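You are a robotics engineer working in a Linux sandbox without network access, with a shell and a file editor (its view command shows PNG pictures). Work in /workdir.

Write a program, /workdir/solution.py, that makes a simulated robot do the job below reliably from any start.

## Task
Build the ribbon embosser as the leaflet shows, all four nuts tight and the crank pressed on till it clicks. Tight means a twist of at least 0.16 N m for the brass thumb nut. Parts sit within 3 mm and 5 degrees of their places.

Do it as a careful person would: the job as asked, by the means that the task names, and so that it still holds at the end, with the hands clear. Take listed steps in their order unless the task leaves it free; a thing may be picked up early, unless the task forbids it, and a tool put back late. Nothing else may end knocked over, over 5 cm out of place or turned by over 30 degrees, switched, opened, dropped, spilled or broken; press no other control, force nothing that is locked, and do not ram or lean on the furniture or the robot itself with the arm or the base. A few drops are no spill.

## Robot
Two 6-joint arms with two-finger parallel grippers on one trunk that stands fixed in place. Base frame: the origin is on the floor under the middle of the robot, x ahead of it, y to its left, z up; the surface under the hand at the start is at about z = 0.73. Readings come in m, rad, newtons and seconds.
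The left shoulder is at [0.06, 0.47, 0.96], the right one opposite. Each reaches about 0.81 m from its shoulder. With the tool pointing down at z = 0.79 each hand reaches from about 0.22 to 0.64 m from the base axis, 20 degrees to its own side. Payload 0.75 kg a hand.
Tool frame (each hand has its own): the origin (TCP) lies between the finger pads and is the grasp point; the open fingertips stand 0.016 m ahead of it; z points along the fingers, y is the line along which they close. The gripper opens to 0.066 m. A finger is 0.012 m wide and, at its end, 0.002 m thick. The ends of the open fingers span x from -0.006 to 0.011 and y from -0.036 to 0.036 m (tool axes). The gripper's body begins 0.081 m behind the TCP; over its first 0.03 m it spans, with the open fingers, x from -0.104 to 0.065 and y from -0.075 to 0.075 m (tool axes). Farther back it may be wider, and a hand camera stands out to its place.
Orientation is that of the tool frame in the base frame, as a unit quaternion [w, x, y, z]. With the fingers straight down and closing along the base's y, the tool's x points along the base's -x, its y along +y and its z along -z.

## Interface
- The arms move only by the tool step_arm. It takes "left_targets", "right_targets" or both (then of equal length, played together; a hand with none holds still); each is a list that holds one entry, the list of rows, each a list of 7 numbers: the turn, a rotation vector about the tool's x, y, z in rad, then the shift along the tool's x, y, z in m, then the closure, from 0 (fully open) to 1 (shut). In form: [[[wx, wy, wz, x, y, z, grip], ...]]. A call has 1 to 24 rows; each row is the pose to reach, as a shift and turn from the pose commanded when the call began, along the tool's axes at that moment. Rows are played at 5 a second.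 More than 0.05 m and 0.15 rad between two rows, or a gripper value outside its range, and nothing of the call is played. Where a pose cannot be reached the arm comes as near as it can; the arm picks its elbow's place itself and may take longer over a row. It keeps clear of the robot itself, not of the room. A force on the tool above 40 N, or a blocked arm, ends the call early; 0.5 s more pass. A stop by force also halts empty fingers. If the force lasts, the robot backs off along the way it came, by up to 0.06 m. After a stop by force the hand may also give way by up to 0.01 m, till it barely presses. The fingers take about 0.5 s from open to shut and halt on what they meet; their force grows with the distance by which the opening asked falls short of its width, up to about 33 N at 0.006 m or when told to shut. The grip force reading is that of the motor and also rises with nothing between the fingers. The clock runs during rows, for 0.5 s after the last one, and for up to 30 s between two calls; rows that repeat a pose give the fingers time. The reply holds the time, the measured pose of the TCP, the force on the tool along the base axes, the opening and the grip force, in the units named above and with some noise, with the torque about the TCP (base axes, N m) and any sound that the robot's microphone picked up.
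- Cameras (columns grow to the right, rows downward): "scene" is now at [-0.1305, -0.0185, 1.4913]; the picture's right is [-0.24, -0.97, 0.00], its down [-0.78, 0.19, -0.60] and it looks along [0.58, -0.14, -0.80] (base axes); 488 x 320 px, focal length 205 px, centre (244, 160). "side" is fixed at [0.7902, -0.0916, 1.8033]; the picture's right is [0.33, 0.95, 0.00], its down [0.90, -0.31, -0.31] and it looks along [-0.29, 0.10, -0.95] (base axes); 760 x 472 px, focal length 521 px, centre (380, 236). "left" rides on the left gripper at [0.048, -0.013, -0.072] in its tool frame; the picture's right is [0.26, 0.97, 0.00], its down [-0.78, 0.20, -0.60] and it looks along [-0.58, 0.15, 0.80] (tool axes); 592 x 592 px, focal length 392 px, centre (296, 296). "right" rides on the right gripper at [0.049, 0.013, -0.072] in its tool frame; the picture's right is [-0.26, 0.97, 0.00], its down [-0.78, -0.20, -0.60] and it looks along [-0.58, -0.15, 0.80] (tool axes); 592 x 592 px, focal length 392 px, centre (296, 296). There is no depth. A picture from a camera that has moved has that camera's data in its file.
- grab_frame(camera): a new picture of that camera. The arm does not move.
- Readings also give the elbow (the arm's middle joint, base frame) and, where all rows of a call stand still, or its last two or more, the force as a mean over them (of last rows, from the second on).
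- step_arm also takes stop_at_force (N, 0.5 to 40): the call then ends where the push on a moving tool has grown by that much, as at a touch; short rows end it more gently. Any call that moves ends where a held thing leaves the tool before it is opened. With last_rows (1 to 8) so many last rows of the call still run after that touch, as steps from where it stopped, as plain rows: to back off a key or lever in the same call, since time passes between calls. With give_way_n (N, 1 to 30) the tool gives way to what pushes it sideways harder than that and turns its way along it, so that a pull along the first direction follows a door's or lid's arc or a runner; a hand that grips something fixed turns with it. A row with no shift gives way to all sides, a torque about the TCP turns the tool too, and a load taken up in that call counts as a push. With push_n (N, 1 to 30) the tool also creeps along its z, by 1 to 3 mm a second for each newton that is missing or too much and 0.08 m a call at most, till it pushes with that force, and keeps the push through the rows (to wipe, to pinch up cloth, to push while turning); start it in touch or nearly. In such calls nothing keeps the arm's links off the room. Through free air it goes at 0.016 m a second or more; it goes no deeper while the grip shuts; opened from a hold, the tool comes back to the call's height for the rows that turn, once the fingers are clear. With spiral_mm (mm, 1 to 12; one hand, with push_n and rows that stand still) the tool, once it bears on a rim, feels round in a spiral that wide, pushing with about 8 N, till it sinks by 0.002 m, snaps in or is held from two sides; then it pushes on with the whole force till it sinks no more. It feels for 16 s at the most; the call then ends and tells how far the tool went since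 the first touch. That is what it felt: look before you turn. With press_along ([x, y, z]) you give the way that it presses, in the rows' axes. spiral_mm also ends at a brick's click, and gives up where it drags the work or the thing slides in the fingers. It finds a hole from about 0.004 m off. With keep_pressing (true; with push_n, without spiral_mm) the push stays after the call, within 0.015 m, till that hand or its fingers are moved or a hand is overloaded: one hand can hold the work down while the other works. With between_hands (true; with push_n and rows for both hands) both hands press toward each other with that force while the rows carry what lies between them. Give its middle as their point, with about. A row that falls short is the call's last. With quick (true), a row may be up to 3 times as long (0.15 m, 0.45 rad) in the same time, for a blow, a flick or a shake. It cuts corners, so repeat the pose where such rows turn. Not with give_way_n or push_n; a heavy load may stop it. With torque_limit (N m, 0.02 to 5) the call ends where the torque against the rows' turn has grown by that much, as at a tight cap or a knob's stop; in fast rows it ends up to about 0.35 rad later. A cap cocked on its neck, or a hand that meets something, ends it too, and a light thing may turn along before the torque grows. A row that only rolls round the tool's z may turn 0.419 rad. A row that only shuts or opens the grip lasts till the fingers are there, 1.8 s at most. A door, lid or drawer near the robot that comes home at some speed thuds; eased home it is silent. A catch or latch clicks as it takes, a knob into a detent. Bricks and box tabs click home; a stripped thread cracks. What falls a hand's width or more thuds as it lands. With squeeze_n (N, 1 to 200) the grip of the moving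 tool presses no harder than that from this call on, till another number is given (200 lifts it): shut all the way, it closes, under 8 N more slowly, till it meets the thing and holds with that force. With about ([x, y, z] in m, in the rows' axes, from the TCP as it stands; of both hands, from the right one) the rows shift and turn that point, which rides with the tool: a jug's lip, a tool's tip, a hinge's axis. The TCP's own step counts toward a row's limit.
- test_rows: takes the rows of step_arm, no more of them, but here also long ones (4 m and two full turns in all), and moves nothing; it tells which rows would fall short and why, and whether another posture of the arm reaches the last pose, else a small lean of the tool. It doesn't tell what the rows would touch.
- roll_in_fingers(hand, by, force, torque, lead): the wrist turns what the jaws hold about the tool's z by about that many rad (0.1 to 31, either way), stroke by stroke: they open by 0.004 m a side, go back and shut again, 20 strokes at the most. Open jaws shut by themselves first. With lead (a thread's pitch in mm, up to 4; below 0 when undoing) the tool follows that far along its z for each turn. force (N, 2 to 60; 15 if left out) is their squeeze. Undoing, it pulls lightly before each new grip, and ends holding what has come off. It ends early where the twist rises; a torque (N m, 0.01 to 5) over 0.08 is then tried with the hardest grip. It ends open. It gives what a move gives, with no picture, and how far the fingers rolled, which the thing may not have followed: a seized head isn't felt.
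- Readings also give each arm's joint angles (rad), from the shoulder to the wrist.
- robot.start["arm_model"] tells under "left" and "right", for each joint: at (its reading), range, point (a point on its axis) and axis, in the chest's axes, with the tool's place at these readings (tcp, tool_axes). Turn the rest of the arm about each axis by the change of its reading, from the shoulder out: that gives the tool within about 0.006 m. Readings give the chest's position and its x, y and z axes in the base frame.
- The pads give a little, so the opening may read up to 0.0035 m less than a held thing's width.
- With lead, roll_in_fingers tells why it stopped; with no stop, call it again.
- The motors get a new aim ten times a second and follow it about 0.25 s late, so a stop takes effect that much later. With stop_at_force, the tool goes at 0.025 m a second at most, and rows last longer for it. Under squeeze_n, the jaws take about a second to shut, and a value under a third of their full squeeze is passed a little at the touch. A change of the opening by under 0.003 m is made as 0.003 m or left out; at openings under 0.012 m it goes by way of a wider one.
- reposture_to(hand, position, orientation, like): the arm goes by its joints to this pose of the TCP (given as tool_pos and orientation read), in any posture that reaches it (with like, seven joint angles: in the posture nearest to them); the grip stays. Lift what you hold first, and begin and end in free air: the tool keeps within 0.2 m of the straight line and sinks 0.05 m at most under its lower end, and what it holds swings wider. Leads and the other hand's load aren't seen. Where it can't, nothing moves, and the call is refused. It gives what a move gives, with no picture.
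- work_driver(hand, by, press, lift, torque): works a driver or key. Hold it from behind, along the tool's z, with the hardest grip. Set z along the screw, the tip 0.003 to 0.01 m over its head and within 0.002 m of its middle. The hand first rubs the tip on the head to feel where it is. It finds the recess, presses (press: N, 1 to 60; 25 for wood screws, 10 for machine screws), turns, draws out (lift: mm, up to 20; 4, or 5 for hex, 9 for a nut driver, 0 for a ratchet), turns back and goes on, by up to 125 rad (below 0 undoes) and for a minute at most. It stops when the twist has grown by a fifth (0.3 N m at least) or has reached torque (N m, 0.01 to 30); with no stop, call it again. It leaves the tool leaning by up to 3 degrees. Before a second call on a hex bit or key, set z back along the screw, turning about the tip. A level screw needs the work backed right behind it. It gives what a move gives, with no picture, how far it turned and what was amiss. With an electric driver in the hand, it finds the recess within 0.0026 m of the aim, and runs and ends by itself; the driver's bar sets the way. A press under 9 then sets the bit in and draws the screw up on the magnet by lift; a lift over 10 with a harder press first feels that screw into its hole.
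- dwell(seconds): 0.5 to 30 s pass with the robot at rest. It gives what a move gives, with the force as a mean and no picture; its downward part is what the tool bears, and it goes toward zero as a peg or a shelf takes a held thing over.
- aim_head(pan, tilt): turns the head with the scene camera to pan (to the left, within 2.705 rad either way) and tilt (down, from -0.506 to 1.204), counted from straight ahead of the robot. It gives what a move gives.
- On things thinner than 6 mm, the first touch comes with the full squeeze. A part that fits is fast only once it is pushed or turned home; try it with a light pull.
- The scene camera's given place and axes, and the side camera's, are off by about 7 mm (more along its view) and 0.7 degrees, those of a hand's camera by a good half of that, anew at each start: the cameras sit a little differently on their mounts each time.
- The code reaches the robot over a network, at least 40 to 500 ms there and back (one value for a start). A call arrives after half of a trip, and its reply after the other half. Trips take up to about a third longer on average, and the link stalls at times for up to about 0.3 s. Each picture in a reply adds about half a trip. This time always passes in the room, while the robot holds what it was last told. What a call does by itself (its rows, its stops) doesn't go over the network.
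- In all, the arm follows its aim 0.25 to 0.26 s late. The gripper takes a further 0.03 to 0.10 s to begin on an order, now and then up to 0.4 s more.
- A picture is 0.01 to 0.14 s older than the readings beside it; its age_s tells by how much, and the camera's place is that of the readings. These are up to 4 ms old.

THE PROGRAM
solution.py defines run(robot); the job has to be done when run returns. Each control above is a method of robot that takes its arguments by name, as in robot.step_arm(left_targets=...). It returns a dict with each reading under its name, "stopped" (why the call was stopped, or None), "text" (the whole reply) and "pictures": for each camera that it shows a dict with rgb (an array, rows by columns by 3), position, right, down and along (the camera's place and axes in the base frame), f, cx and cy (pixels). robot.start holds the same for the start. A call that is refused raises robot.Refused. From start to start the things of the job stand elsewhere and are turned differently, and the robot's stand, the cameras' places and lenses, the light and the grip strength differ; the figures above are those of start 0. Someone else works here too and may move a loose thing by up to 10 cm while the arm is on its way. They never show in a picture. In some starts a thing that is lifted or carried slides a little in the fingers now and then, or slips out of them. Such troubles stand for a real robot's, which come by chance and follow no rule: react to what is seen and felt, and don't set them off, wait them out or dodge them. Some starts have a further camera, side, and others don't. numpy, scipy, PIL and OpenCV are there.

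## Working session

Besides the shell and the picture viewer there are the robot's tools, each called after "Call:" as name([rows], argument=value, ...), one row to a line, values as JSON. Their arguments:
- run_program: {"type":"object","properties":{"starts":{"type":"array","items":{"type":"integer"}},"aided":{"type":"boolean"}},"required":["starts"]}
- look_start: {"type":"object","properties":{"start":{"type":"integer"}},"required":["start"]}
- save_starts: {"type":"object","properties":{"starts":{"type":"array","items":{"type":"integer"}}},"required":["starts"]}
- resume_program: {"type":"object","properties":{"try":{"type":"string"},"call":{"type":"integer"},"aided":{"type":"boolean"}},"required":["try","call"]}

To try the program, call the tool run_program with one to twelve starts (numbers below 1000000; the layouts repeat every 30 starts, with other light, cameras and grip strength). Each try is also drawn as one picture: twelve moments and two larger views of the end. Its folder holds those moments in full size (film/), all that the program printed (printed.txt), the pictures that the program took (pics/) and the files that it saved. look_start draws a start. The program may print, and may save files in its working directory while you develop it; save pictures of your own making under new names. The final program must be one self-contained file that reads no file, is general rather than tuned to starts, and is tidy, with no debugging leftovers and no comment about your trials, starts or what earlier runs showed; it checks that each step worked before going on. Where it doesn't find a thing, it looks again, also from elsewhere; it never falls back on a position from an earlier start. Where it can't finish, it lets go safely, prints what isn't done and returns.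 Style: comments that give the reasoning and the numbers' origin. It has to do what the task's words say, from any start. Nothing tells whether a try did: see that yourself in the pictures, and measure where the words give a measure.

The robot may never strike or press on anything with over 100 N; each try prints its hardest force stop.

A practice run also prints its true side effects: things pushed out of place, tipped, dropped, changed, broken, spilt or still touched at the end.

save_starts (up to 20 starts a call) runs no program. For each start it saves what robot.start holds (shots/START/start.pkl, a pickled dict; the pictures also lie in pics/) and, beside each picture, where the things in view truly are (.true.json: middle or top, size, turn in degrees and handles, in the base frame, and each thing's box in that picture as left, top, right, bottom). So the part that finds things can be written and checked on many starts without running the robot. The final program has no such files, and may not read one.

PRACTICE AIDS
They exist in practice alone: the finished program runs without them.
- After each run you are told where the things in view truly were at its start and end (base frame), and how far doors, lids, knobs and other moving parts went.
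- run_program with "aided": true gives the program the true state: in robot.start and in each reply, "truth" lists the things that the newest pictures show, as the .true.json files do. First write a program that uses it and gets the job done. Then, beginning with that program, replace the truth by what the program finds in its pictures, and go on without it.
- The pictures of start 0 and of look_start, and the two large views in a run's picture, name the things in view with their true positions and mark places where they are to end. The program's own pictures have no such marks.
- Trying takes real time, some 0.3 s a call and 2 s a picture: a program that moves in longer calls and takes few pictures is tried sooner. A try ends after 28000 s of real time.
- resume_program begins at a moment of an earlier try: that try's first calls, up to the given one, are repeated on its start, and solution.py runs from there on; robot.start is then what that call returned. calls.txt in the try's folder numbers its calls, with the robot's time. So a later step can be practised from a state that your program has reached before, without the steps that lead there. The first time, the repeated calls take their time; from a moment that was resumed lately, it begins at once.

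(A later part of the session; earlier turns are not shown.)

```bash
cd /workdir; cat src/e_kit.py; cat src/j_survey.py
```

```text
# ---------------------------------------------------------------- the kit
# Sizes in mm, fitted to close pictures. Every part's own axes are those of the frame when it is in
# its seat: x along the ribbon's way, y along the rollers, z up.

POST_Y, POST_TOP, STUD_X, STUD_TOP, SLOT_FLOOR = 62.0, 107.8, 24.0, 131.1, 24.9
BASE_TOP, SOCKET_X, SOCKET_TOP = 10.7, 46.1, 24.1
MAT_TOP, TABLE_TOP = -0.6, -9.6         # in the frame's own coordinates
MAT = (-210, 320, -319, 319)            # its least and greatest x and y


def frame_pieces():
    yield block(65.3, 81.6, 0, BASE_TOP, bevel=1.5)
    for j in (-1, 1):
        yield block(10, 8, BASE_TOP, SLOT_FLOOR, (0, j * POST_Y))
        yield skin([[(j * SOCKET_X + a * x, b * y, z) for a, b in ((1, 1), (-1, 1), (-1, -1), (1, -1))]
                    for x, y, z in ((10.7, 16.2, BASE_TOP), (16, 20.1, BASE_TOP),
                                    (16, 20.1, SOCKET_TOP), (10.7, 16.2, SOCKET_TOP))], closed=True)
        for i in (-1, 1):
            yield block(10.95, 8, BASE_TOP, POST_TOP, (i * 20.95, j * POST_Y), bevel=2)
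            yield turned([(0, POST_TOP), (2.85, POST_TOP), (2.85, STUD_TOP - 1.5), (1.65, STUD_TOP), (0, STUD_TOP)],
                         (i * STUD_X, j * POST_Y), sides=12)


def bearing_pieces(height, upper_groove, lower_groove):
    """A block between two flanges that straddle the posts, with half-round grooves for the shafts."""
    a = np.linspace(np.pi, 0, 9)
    depth = np.r_[0, 5.4 * np.sin(a), 0]
    return [slab(np.r_[-half, 5.4 * np.cos(a), half], depth * lower_groove, height - depth * upper_groove, y0, y1)
            for half, y0, y1 in ((14, -11.7, -8.66), (9.5, -8.66, 8.66), (14, 8.66, 11.7))]


def tube(bore, radius, height, sunk=1.2):
    """A ring, its bore countersunk at both ends."""
    return turned([(bore + sunk, 0), (radius, 0), (radius, height), (bore + sunk, height), (bore, height - sunk), (bore, sunk)])


def roller_piece(right_end):
    return along_y(turned([(0, -right_end), (4.95, -right_end), (4.95, -47), (9, -47), (9, -34.8), (16.8, -34.8),
                           (16.8, 34.8), (9, 34.8), (9, 47), (4.95, 47), (4.95, 76.5), (0, 76.5)]))


def crank_pieces():
    """Hub, arm and handle; the bore opens to +y and the arm points along x."""
    a = np.linspace(0, np.pi / 2, 7)
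    half = 10.7 * np.r_[np.sin(a), np.cos(a)]
    return [along_y(tube(5, 11, 18.3)), slab(np.r_[-10.7 * np.cos(a), 42 + 10.7 * np.sin(a)], -half, half, -5.4, 0),
            along_y(turned([(0, -39), (8.5, -39), (11, -36.5), (11, -6.4), (0, -6.4)])) + [42, 0, 0]]


def pinches(tips, closing, width, ahead, degrees, bite=0.0, cost=0.0, firm=True):
    """Grips as (tool pose, width, cost, firm), with the fingertips bite mm beyond a point.

    The fingers point along ahead, turned round the closing line by each of the angles. A grip that
    isn't firm will do to move a part, but not to seat it.
    """
    for angle, y in itertools.product(degrees, (closing, -closing)):
        z = apply(turn(angle * DEG * closing), ahead)
        yield pose((np.array(tips) + bite * z) * MM, np.c_[np.cross(y, z), y, z]) @ pose(-TIP), width * MM, cost, firm


def table_grips():
    """A feed table is gripped by a rail, for the frame is in the way of any grip across it."""
    # From the side: one finger lies over the rail, its tip nearly on the plate, the other under the plate's edge.
    # The line between the rail's corners leans by 23 degrees; a grip that is pitched far beyond that rolls it over.
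    for pitch, x, angle in itertools.product(np.array([28, 34, 40]) * DEG, (-22, -11, 0, 11, 22),
                                             (-45, -30, -22, -19, -16, -13, -7, 0, 7, 13, 16, 19, 22, 30, 45)):
        ahead, closing = np.array([0, np.cos(pitch), -np.sin(pitch)]), np.array([0, np.sin(pitch), np.cos(pitch)])
        beyond = min(5.5 / np.sin(pitch + TAPER) - 4.9 * abs(np.sin(angle * DEG)), 8)     # past the rail's inner edge
        width = np.array([0, 4.6, 11]) @ closing
        if x * angle >= 0 or abs(x) < 20 or abs(angle) < 25:
            yield pinches(np.array([x, -31.4, 48.4]) - width / 2 * closing + beyond * ahead, closing, width, ahead, [angle],
                          cost=0.3 + abs(angle) / 80 + abs(x) / 60 + abs(pitch - 37 * DEG))
    # From above by the rail's two faces, or right across; and, for one that has tipped, by the plate or the foot.
    for x, angle in itertools.product((-15, 0, 15), range(-60, 61, 15)):
        yield pinches((x, 33.7, 43.2 + 4.9 * abs(np.sin(angle * DEG))), Y, 4.6, -Z, [angle], cost=0.8 + abs(angle) / 120, firm=False)
    yield pinches((0, 0, 40), X, 48, -Z, range(-75, 76, 15), 4, cost=0.2, firm=False)
    yield pinches((17, 0, 39.9), Z, 5, -X, range(-45, 46, 15), cost=0.6, firm=False)
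    yield pinches((0, 0, 15), X, 20, Z, range(-60, 61, 15), cost=0.4)
    yield pinches((0, 0, 15), Y, 30, Z, range(-75, 76, 15), cost=0.4)


def half_turns(axis, centre=(0, 0, 0)):
    return np.array([np.eye(4), turn(np.pi * axis, np.array(centre) * MM)])


def combined(first, second):
    return (first[:, None] @ second).reshape(-1, 4, 4)


class Kind:
    """A sort of part: its shape, the turns that leave it looking the same, how it rests and is gripped."""

    def __init__(self, name, count, paint, painted, pieces, symmetries, grips, holes=()):
        """painted is the share of its picture that can be counted on to show its paint."""
        self.name, self.count, self.paint, self.painted = name, count, paint, painted
        self.solid, self.symmetries = Solid(pieces, holes), symmetries
        volumes = np.linalg.det(self.solid.triangles)
        self.middle = volumes @ self.solid.triangles.sum(1) / 4 / volumes.sum()
        self.radius = np.linalg.norm(self.solid.corners - self.middle, axis=1).max()
        self.points = thinned(self.solid.points, 6 * MM)
        kept, known = [], np.zeros((0, 4, 4))
        for grip in itertools.chain(*grips):        # one grip stands for all that the symmetries make of it
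            clear = cdist(apply(grip[0], BODY_POINTS), self.points).min() > 12 * MM
            if clear and not (np.abs(known - grip[0]).max((1, 2)) < 1e-4).any():
                kept.append(grip)
                known = np.r_[known, symmetries @ grip[0]]
        poses, self.widths, self.grip_costs, self.firm = (np.array(column) for column in zip(*kept))
        self.grips = symmetries @ poses[:, None]    # by grip and symmetry
        self.rests = list(self._rests())
        self.least_area = painted * min(ConvexHull(apply(T, self.solid.corners)[:, :2]).volume for T in self.rests) / MM ** 2
        self.lyings = []                            # its axes in each rest, every 30 degrees, without look-alikes
        for T in combined(spins(2, np.arange(0, 360, 30) * DEG), np.array(self.rests)):
            if not any(((T @ symmetries)[:, :3, :3] * axes).sum((1, 2)).max() > 2.98 for axes in self.lyings):
                self.lyings.append(T[:3, :3])

    def _rests(self):
        """The poses in which it lies on the plane z = 0, with its middle over the origin."""
        planes, known = ConvexHull(self.solid.corners).equations, np.zeros((0, 3))
        depths = -(planes[:, :3] @ self.middle + planes[:, 3])
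        for k in np.argsort(planes[:, 2]):          # upright first
            down = planes[k, :3]
            stable = (planes[:, :3] @ (self.middle + depths[k] * down) + planes[:, 3]).max() < 0.01 * MM
            if stable and depths[k] < 2.5 * depths.min() and not (known @ down > np.cos(12 * DEG)).any():
                known = np.r_[known, self.symmetries[:, :3, :3] @ down]
                yield pose(depths[k] * Z) @ turn(swing(-down, Z)) @ pose(-self.middle)

    def nearest(self, T, other):
        """Of the poses that look like T, the one turned most like the other."""
        poses = T @ self.symmetries
        return poses[np.argmax((poses[:, :3, :3] * other[:3, :3]).sum((1, 2)))]


ROUND, COARSE = range(0, 360, 10), range(0, 360, 15)
SPINS = np.arange(24) * 15 * DEG


def bearing_grips(height, levels):
    """By the flat faces, which stay outside the posts, or by the ends of a flange, to stand it up."""
    return [*(pinches((0, 0, z), Y, 23.4, -Z, ROUND, cost=0.15 * k) for k, z in enumerate(levels)),
            pinches((0, 10.2, height / 2), X, 28, -Y, range(-60, 61, 10), 1, cost=0.5)]


def roller_grips():
    """Round the drum, the tips well past its middle so that it can't drop out."""
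    return [pinches((0, y, 0), X, 33, -Z, [angle], bite, cost=abs(angle) / 60 + cost) for angle in range(-50, 51, 10)
            for y, bite, cost in ((0, 7, 0), (0, 3.5, 0.4), (15, 3.5, 0.8))]


def crank_grips():
    """By the handle, from either side, and leaning away from the arm, which will come to stand beside the fingers."""
    for spin, lean in itertools.product((-20, -10, 0, 10, 20, 160, 170, 180, 190, 200), np.array([20, 30, 40]) * DEG):
        closing, ahead = apply(turn(spin * DEG * Y), np.array([X, (0, np.sin(lean), -np.cos(lean))]))
        yield pinches((42, -22, 0), closing, 22, ahead, [0], 2.5, cost=abs(np.sin(spin * DEG)))


FRAME = Solid(list(frame_pieces()), spacing=1.5)
# What stands round the frame: the mat, the four cleats, and the leaflet that leans back by 32 degrees.
SURROUNDINGS = Solid([block((MAT[1] - MAT[0]) / 2, MAT[3], TABLE_TOP, MAT_TOP, ((MAT[0] + MAT[1]) / 2, 0)),
                      *(block(4.7, 25, MAT_TOP, 6, (i * 71.4, 0)) for i in (-1, 1)),
                      *(block(25, 4.7, MAT_TOP, 6, (0, j * 85.8)) for j in (-1, 1)),
                      slab(np.linspace(153, 320, 31), MAT_TOP, np.linspace(5, 272, 31), -208, 208)], spacing=20)
WHITE = Kind("white lower bearing", 2, "pale", 0.8, bearing_pieces(13.9, 1, 0), half_turns(Z), bearing_grips(13.9, (6.5,)))
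BLACK = Kind("black middle bearing", 2, "black", 0.75, bearing_pieces(34, 1, 1), combined(half_turns(Z), half_turns(Y, (0, 0, 17))),
             bearing_grips(34, (17, 22)))
BLUE = Kind("blue upper bearing", 2, "blue", 0.7, bearing_pieces(13.7, 0, 1)
            + [turned([(0, 13.7), (2.9, 13.7), (2.9, 24.6), (1.7, 25.8), (0, 25.8)], sides=16)],
            half_turns(Z), bearing_grips(13.7, (7.5,)))
PLAIN = Kind("black plain roller", 1, "black", 0.5, [roller_piece(76.5)], combined(spins(1, SPINS), half_turns(Z)), roller_grips())
BRASS = Kind("brass pattern roller", 1, "brass", 0.4, [roller_piece(98.4)], spins(1, SPINS), roller_grips())
SPRING = Kind("red spring", 2, "red", 0.65, [tube(3.4, 8.4, 19.8)], combined(spins(2, SPINS), half_turns(Y, (0, 0, 9.9))),
              [pinches((0, 0, z), Y, 17, -Z, ROUND, cost=cost) for z, cost in ((13, 0), (15.5, 0.15))])
BAR = Kind("bridge bar", 2, "pale", 0.75, [block(32.8, 8.8, 0, 10.4)], combined(half_turns(Z), half_turns(Y, (0, 0, 5.2))),
           [pinches((0, 0, 5.2), Y, 18, -Z, [a for a in ROUND if not 60 < a % 180 < 120]),
            pinches((0, 0, 5.2), Z, 11, Y, range(-45, 46, 15), cost=0.3)],
           holes=[rod(3.8, 0, 10.4, (i * STUD_X, 0)) for i in (-1, 1)])
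NUT = Kind("thumb nut", 4, "brass", 0.55, [tube(3.2, 12.25, 12.6, sunk=0.1)], combined(spins(2, SPINS), half_turns(Y, (0, 0, 6.3))),
           [pinches((0, 0, 6.3), Y, 25, -Z, ROUND, bite, cost) for bite, cost in ((3, 0), (1, 0.3))])
TRAY = Kind("feed table", 2, "pale", 0.8, [block(10.1, 15, 0, 37.4), block(23.8, 36, 37.4, 42.4)]
            + [block(23.8, 2.3, 42.4, 48.4, (0, j * 33.7)) for j in (-1, 1)], half_turns(Z), table_grips())
CRANK = Kind("crank", 1, "teal", 0.15, crank_pieces(), np.eye(4)[None], crank_grips())
KINDS = (WHITE, BLACK, BLUE, PLAIN, BRASS, SPRING, BAR, NUT, TRAY, CRANK)


# ---------------------------------------------------------------- finding the loose parts

# Places to look at, in the frame's coordinates: the mat and a hand's width beside it, less frame and leaflet.
CELLS = np.array([(x, y, 0) for x in range(MAT[0], 200, 20) for y in range(MAT[2] - 100, MAT[3] + 101, 20)
                  if (abs(x) > 75 or abs(y) > 90) and (x < 145 or abs(y) > 215)]) * MM


def well_seen(view, cameras, points, blocked):
    """Which points cameras like this view's see steeply, from near, and well inside the unblocked picture."""
    margin = cv2.distanceTransform(np.pad(1 - blocked[1:-1, 1:-1], 1).astype(np.uint8), cv2.DIST_L2, 3)
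    rays = points - cameras[:, None, :3, 3]
    p, distance = rays @ cameras[:, :3, :3], np.linalg.norm(rays, axis=-1)
    return ((sample(margin, view.project(p)) * p[..., 2] / view.f > 22 * MM) & (distance < 0.38)
            & (-rays[..., 2] > np.sin(48 * DEG) * distance))


def ground(points):
    """The height of the mat or the table under points; all in the frame's coordinates."""
    x, y = points[..., 0] / MM, points[..., 1] / MM
    return np.where((x > MAT[0] - 5) & (y > MAT[2]) & (y < MAT[3]), MAT_TOP, TABLE_TOP) * MM


def at_edge(frame, kind, T):
    """Whether a part there may lean on a side edge of the mat."""
    return -4 * MM < abs(apply(inv(frame) @ T, kind.middle)[1]) - MAT[3] * MM < kind.radius + 4 * MM


def lying_prior(frame, kind, T, shift, angle):
    """How far a lying part may be from a pose: it keeps its tilt unless it leans on the mat's edge."""
    edge = at_edge(frame, kind, T)
    return spread(T, np.array([1, 1, 1 if edge else 0.5]) * shift, np.array([1 if edge else 0.08, 0.3 if edge else 0.08, 1]) * angle,
                  frame[:3, :3])


def paints(view, frame):
    """Masks of the kit's colours.

    They are told by the logarithms of a pixel's colour over the mat's, which light and colour cast
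    leave alone. In red over green and green over blue the table reads (0.17, 0.24), brass
    (0.25, 0.8), blue (-0.25, -0.45) and red (1, 0); black is at least 0.65 darker than the mat.
    """
    logs = np.log(cv2.blur(view.rgb, (3, 3)) + 4)
    uv = view.pixel(apply(frame, CELLS[np.abs(CELLS[:, 1]) < (MAT[3] - 15) * MM]))
    uv = uv[sample(view.free, uv) > 0.99]
    logs -= np.median(sample(logs, uv), 0) if len(uv) > 8 else np.median(logs[view.free > 0], 0)
    light, red, yellow = logs[..., 1], logs[..., 0] - logs[..., 1], logs[..., 1] - logs[..., 2]
    grey = (np.abs(red) < 0.11) & (np.abs(yellow) < 0.15)
    return {"pale": grey & (light > -0.7), "black": grey & (light < -0.62), "red": red > 0.6,
            "blue": (yellow < -0.22) & (red < -0.1), "brass": (yellow > 0.55) & (red < 0.5),
            "teal": (red < -0.3) & (yellow > -0.15)}


class Search:
    """Finds the loose parts in a picture: those with a telling colour first, then the pale ones."""

    def __init__(self, view, frame, fixed, known):
        self.view, self.frame, self.fixed, self.found = view, frame, fixed, []
        self.paints, self.open = paints(view, frame), view.free > 0
        for solid, T in fixed:
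            self.rule_out(solid, T)
        self.in_sight = self.open.astype(np.float32)
        for thing in known:         # what is plainly still there needn't be searched for
            if self.sight(thing.kind, thing.pose) > 0.9 and not at_edge(frame, thing.kind, thing.pose):
                fit = self.fitted(thing.kind, thing.pose)
                if fit.merit > 2.2:
                    self.accept([fit])
        v, u = np.indices(view.free.shape, np.float32)
        places = apply(inv(frame), view.on_level(np.stack([u, v], -1), frame[2, 3]))[..., :2] / MM
        x, y = places[..., 0], np.abs(places[..., 1])
        self.area = (x > MAT[0] - 12) & (x < 230) & (y < MAT[3] + 130) & ((x < 143) | (y > 218))
        for paint, kinds in (("red", [SPRING]), ("blue", [BLUE]), ("teal", [CRANK]), ("brass", [BRASS, NUT]), ("black", [PLAIN, BLACK])):
            self.explain(self.paints[paint], kinds)
        # A pale part shows by edges that no colour accounts for, or by being grey beside the mat.
        pale = cv2.erode(self.paints["pale"].astype(np.uint8), np.ones((7, 7))) > 0
        slope = np.linalg.norm(np.r_["-1", view.dx, view.dy], axis=2)
        sharp = slope - cv2.morphologyEx(slope, cv2.MORPH_OPEN, np.ones((7, 7)))        # unlike a shadow's rim
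        edges = (sharp > 3.5 * view.grain) & (np.abs(y - MAT[3]) > 7)
        self.explain(pale & (edges | (y > MAT[3] + 7)), [TRAY, BAR, WHITE], gaps=11)
        view.edge_maps.clear()

    def rule_out(self, solid, T):
        self.open &= cv2.dilate(self.view.cover(solid, T), np.ones((7, 7))) == 0

    def accept(self, fits):
        """Takes the first of the fits for true, and those of its kind that come near it for its rivals."""
        best = fits[0]
        best.rivals = [fit.pose for fit in fits[:4] if fit.kind is best.kind and fit.score > 0.75 * best.score]
        self.found.append(best)
        self.rule_out(best.kind.solid, best.pose)

    def sight(self, kind, T):
        """The share of a part there that is in the picture and not behind the fingers or the frame."""
        return sample(self.in_sight, self.view.pixel(apply(T, kind.points))).mean()

    def explain(self, signs, kinds, gaps=5):
        """Fits parts of these kinds to the patches of a mask, the densest first, till none is left."""
        signs = signs & self.area
        for _ in range(14):
            patches = cv2.morphologyEx((signs & self.open).astype(np.uint8), cv2.MORPH_CLOSE, np.ones((gaps, gaps)))
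            seed = cv2.minMaxLoc(cv2.blur(patches.astype(np.float32), (31, 31)) * patches)[3]
            scale = self.view.f * MM / apply(inv(self.view.camera), self.view.on_level(seed, self.frame[2, 3]))[2]
            labels = cv2.connectedComponents(patches & cv2.circle(np.zeros_like(patches), seed, int(abs(60 * scale)), 1, -1))[1]
            patch = (labels == labels[seed[::-1]]) & (labels > 0)
            area = patch.sum() / scale ** 2         # in square mm
            if area < 50:
                return
            centre = np.argwhere(patch).mean(0)[::-1]
            fits = sorted((fit for kind in kinds if area > min(0.25 * kind.least_area, 250)
                           for fit in self.candidates(kind, patch, centre, scale)), key=lambda fit: -fit.merit)
            before = (patch & self.open).sum()
            if fits and fits[0].merit > 0.3:
                self.accept(fits)
            if (patch & self.open).sum() > 0.95 * before:
                signs &= ~patch

    def laid(self, kind, axes, pixel, tilted):
        """The pose of a part so turned, in the frame's axes, that rests with its middle at a pixel."""
        T, height = self.frame @ pose(axes=axes), kind.radius / 2
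        for _ in range(3):
            T[:3, 3] = self.view.on_level(pixel, self.frame[2, 3] + height) - T[:3, :3] @ kind.middle
            points = apply(inv(self.frame) @ T, np.r_[kind.middle[None], kind.solid.corners, kind.solid.points[::3]])
            height += ((ground(points) if tilted else ground(points[0])) - points[:, 2]).max()
        return T

    def candidates(self, kind, patch, centre, scale):
        """Fits from the best few of all ways to lie, each shifted over the patch."""
        view, maps = self.view, self.view.edge_map(4)
        grow = 2 * int(scale * (28 if kind is TRAY else 20 if kind is CRANK else 9)) + 1       # how far its middle may be from a patch
        spots = np.argwhere(cv2.dilate(patch.astype(np.uint8), np.ones((grow, grow)))[::3, ::3])[:, ::-1] * 3
        place = apply(inv(self.frame), view.on_level(centre, self.frame[2, 3]))
        tilts = (0, 15, 27) if abs(abs(place[1]) - (MAT[3] + 12) * MM) < 35 * MM and kind.radius < 40 * MM else (0,)
        steps = int(np.ceil(kind.radius / MM * scale * 30 * DEG / 7))       # seven pixels apart at the rim
        ways = []
        for tilt, axes in itertools.product(tilts, kind.lyings):
            lean = turn(-np.sign(place[1]) * tilt * DEG * X)[:3, :3]
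            T = self.laid(kind, lean @ axes, centre, tilt)
            points, tangents = view.edges(kind.solid, T, pitch=max(3, kind.radius / (8 * MM)))
            if len(points) < 15:
                continue
            best = 0.0, None, None
            for yaw in ((np.arange(steps) + 0.5) / steps - 0.5) * 30 * DEG:
                turned_axes = lean @ turn(yaw * Z)[:3, :3] @ axes
                U = pose(apply(T, kind.middle), self.frame[:3, :3] @ turned_axes) @ pose(-kind.middle)
                uv = view.pixel(apply(U, points))
                way = view.pixel(apply(U, points + tangents * 0.1 * MM)) - uv
                direction = np.round(np.arctan2(way[:, 0], -way[:, 1]) * 8 / np.pi).astype(np.int32) % 8
                u, v = (np.clip((uv[:, k] - centre[k]).round().astype(np.int32) + spots[:, k, None].astype(np.int32), 0, size - 1)
                        for k, size in ((0, maps.shape[2]), (1, maps.shape[1])))
                merit = maps.take((direction * maps.shape[1] + v) * maps.shape[2] + u).sum(1) / (len(points) + 15)
                if merit.max() > best[0]:
                    best = merit.max(), turned_axes, spots[merit.argmax()]
            if best[0]:
                ways.append((*best, tilt))
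        for _, axes, spot, tilt in sorted(ways, key=lambda way: -way[0])[:3 + 2 * len(tilts)]:
            yield self.fitted(kind, self.laid(kind, axes, spot.astype(float), tilt))

    def fitted(self, kind, T):
        """A fit with its merit, which is positive if enough edges agree that are its own, and the colour too."""
        view = self.view
        fit = Fit([view], kind.solid, T, lying_prior(self.frame, kind, T, 3 * MM, 6 * DEG), self.fixed, reach=5, pitch=2.5, worth=60)
        covered = (view.cover(kind.solid, fit.pose) > 0) & (self.in_sight > 0)
        rim = cv2.erode(covered.astype(np.uint8), np.ones((3, 3))) != covered
        colour = (covered & ~rim & self.paints[kind.paint] & self.open).sum() / max(1, (covered & ~rim).sum())
        own = (rim & self.open).sum() / max(1, rim.sum())
        fit.kind, fit.sight = kind, self.sight(kind, fit.pose)
        x, y, _ = apply(inv(self.frame) @ fit.pose, kind.middle) / MM
        agreement = (fit.score + fit.weakest) / 2 * min(1, colour / kind.painted) * min(1, own / 0.92)
        fit.merit = (agreement - (0.36 if kind.paint == "pale" else 0.26)) * np.sqrt(fit.count) * (fit.sight > 0.4 and (x < 150 or abs(y) > 208))
        return fit


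class Surveyor(Bench):
    def overlook(self, arm, need):
        """Takes the picture that shows most of the cells in need of a look, and lessens their need.

        Returns None where little is to be gained.
        """
        cells, view = apply(self.frame, CELLS), arm.last_view
        swivel, lean, roll, height = self.dice.uniform([-1, 0, -2.5, 0.17], [1, 0.7, 2.5, 0.23], (2500, 4)).T
        places = cells[self.dice.choice(len(cells), len(roll), p=need / need.sum())] + np.outer(height, Z)
        tools = spins(2, arm.bearing(places) + swivel) @ spins(1, -lean) @ DOWN @ spins(2, roll)
        tools[:, :3, 3] = places - np.c_[((tools @ arm.mount)[:, :2, 2] * height[:, None]), np.zeros(len(roll))]
        q = arm.joints(tools)
        good = (strain(q) < 0.7) & self.relief().clear(tools, finger_points(FULL_OPENING)[::4], 2)
        if not good.any():
            return None
        q, cameras = q[good], tools[good] @ arm.mount
        gain = well_seen(view, cameras, cells, view.cover(fingers(FULL_OPENING), view.hand[1])) @ need
        best = np.argmax(gain * (1 - 0.03 * np.abs(q - arm.q).sum(1)))
        if gain[best] < 12:
            return None
        arm.opening = FULL_OPENING
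        self.travel(arm, q[best])
        view = arm.look()
        need[well_seen(view, view.camera[None], cells, np.maximum(1 - view.free, view.cover(FRAME, self.frame)))[0]] *= 0.1
        return view

    def loose(self, kind=None):
        return [t for t in self.things if t.seat is None and kind in (None, t.kind)
                and not any(arm.held and arm.held[0] is t for arm in self.arms)]

    def take_in(self, view):
        """Lets a picture vote on which parts lie where."""
        fixed = [(FRAME, self.frame)] + self.built()
        search, confirmed = Search(view, self.frame, fixed, self.loose()), []
        for fit in search.found:
            middle = apply(fit.pose, fit.kind.middle)
            same = [t for t in self.loose(fit.kind) if np.linalg.norm(t.middle - middle) < max(14 * MM, 0.5 * fit.kind.radius)]
            confirmed += same
            if fit.sight > 0.75:
                thing = same[0] if same else Thing(fit.kind, fit.pose)
                if not same:
                    self.things.append(thing)
                    confirmed.append(thing)
                if fit.merit > max((merit for merit, _ in thing.guesses), default=0):
                    thing.pose = fit.pose
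                thing.votes += fit.merit
                thing.guesses += [(fit.merit * 0.8 ** k, T) for k, T in enumerate(fit.rivals)]
        for thing in self.loose():
            sight = search.sight(thing.kind, thing.pose) * (np.linalg.norm(thing.middle - view.camera[:3, 3]) < 0.4)
            if sight > 0.7:
                thing.views.append(view.cut_out(apply(thing.pose, thing.kind.points)))
            if sight > 0.95 and thing not in confirmed:
                thing.votes -= 1.5

    def neighbours(self, thing, frame=None):
        """What may hide a part of this thing; shifted along with the frame if that is seen elsewhere."""
        near = [(solid, T) for solid, T in self.placed([thing]) + [(FRAME, self.frame)]
                if np.linalg.norm(apply(T, solid.corners).mean(0) - thing.middle) < 0.14]
        return near if frame is None else [(solid, frame @ inv(self.frame) @ T) for solid, T in near]

    def take_stock(self):
        """Keeps as many of each kind as the kit has, and gives each the pose that suits all its pictures best."""
        for kind in KINDS:
            wanted = kind.count - sum(t.kind is kind for t in self.things) + len(self.loose(kind))
            ranked = sorted(self.loose(kind), key=lambda t: -t.votes)
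            self.things = [t for t in self.things if t not in ranked or (t in ranked[:wanted] and t.votes > 1)]
        for thing in self.loose():
            if thing.guesses and thing.views:
                kind, guesses = thing.kind, []
                for _, T in sorted(thing.guesses, key=lambda guess: -guess[0]):
                    if all(apart(kind.nearest(T, U), U)[1] > 9 * DEG for U in guesses):
                        guesses.append(T)
                fits = [Fit(thing.views[-5:], kind.solid, T, lying_prior(self.frame, kind, T, 4 * MM, 10 * DEG),
                            self.neighbours(thing), reach=7, worth=60) for T in guesses[:6]]
                thing.pose = max(fits, key=lambda fit: fit.score).pose

    def survey(self, near=None):
        """Looks round a place, or else over the whole bench, until every part of the kit is accounted for."""
        for thing in self.loose():
            thing.votes = min(thing.votes, 3)
        for attempt in range(3):
            wanted = np.ones(len(CELLS), bool)
            if near is not None and attempt == 0:
                wanted = np.linalg.norm((apply(self.frame, CELLS) - near)[:, :2], axis=1) < 0.13
            for arm in sorted(self.arms, key=self.is_parked):
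                need = np.where(wanted & (CELLS[:, 1] * arm.sign > -0.01), 1, 1e-6)
                for _ in range(7):
                    view = self.overlook(arm, need)
                    if view is None:
                        break
                    self.take_in(view)
                # How a part leans on the mat's edge shows only when it is seen from a second side.
                for thing in self.loose():
                    if thing.guesses and thing.votes > 1 and at_edge(self.frame, thing.kind, thing.pose) and thing.middle[1] * arm.sign > 0:
                        with contextlib.suppress(Trouble):
                            self.take_in(self.look_at(arm, thing.middle, 0.17, 45 * DEG, self.dice.uniform(-0.5, 0.5)))
            self.take_stock()
            if len(self.things) == sum(kind.count for kind in KINDS):
                break
        for thing in self.things:
            thing.views, thing.guesses = [], []
```

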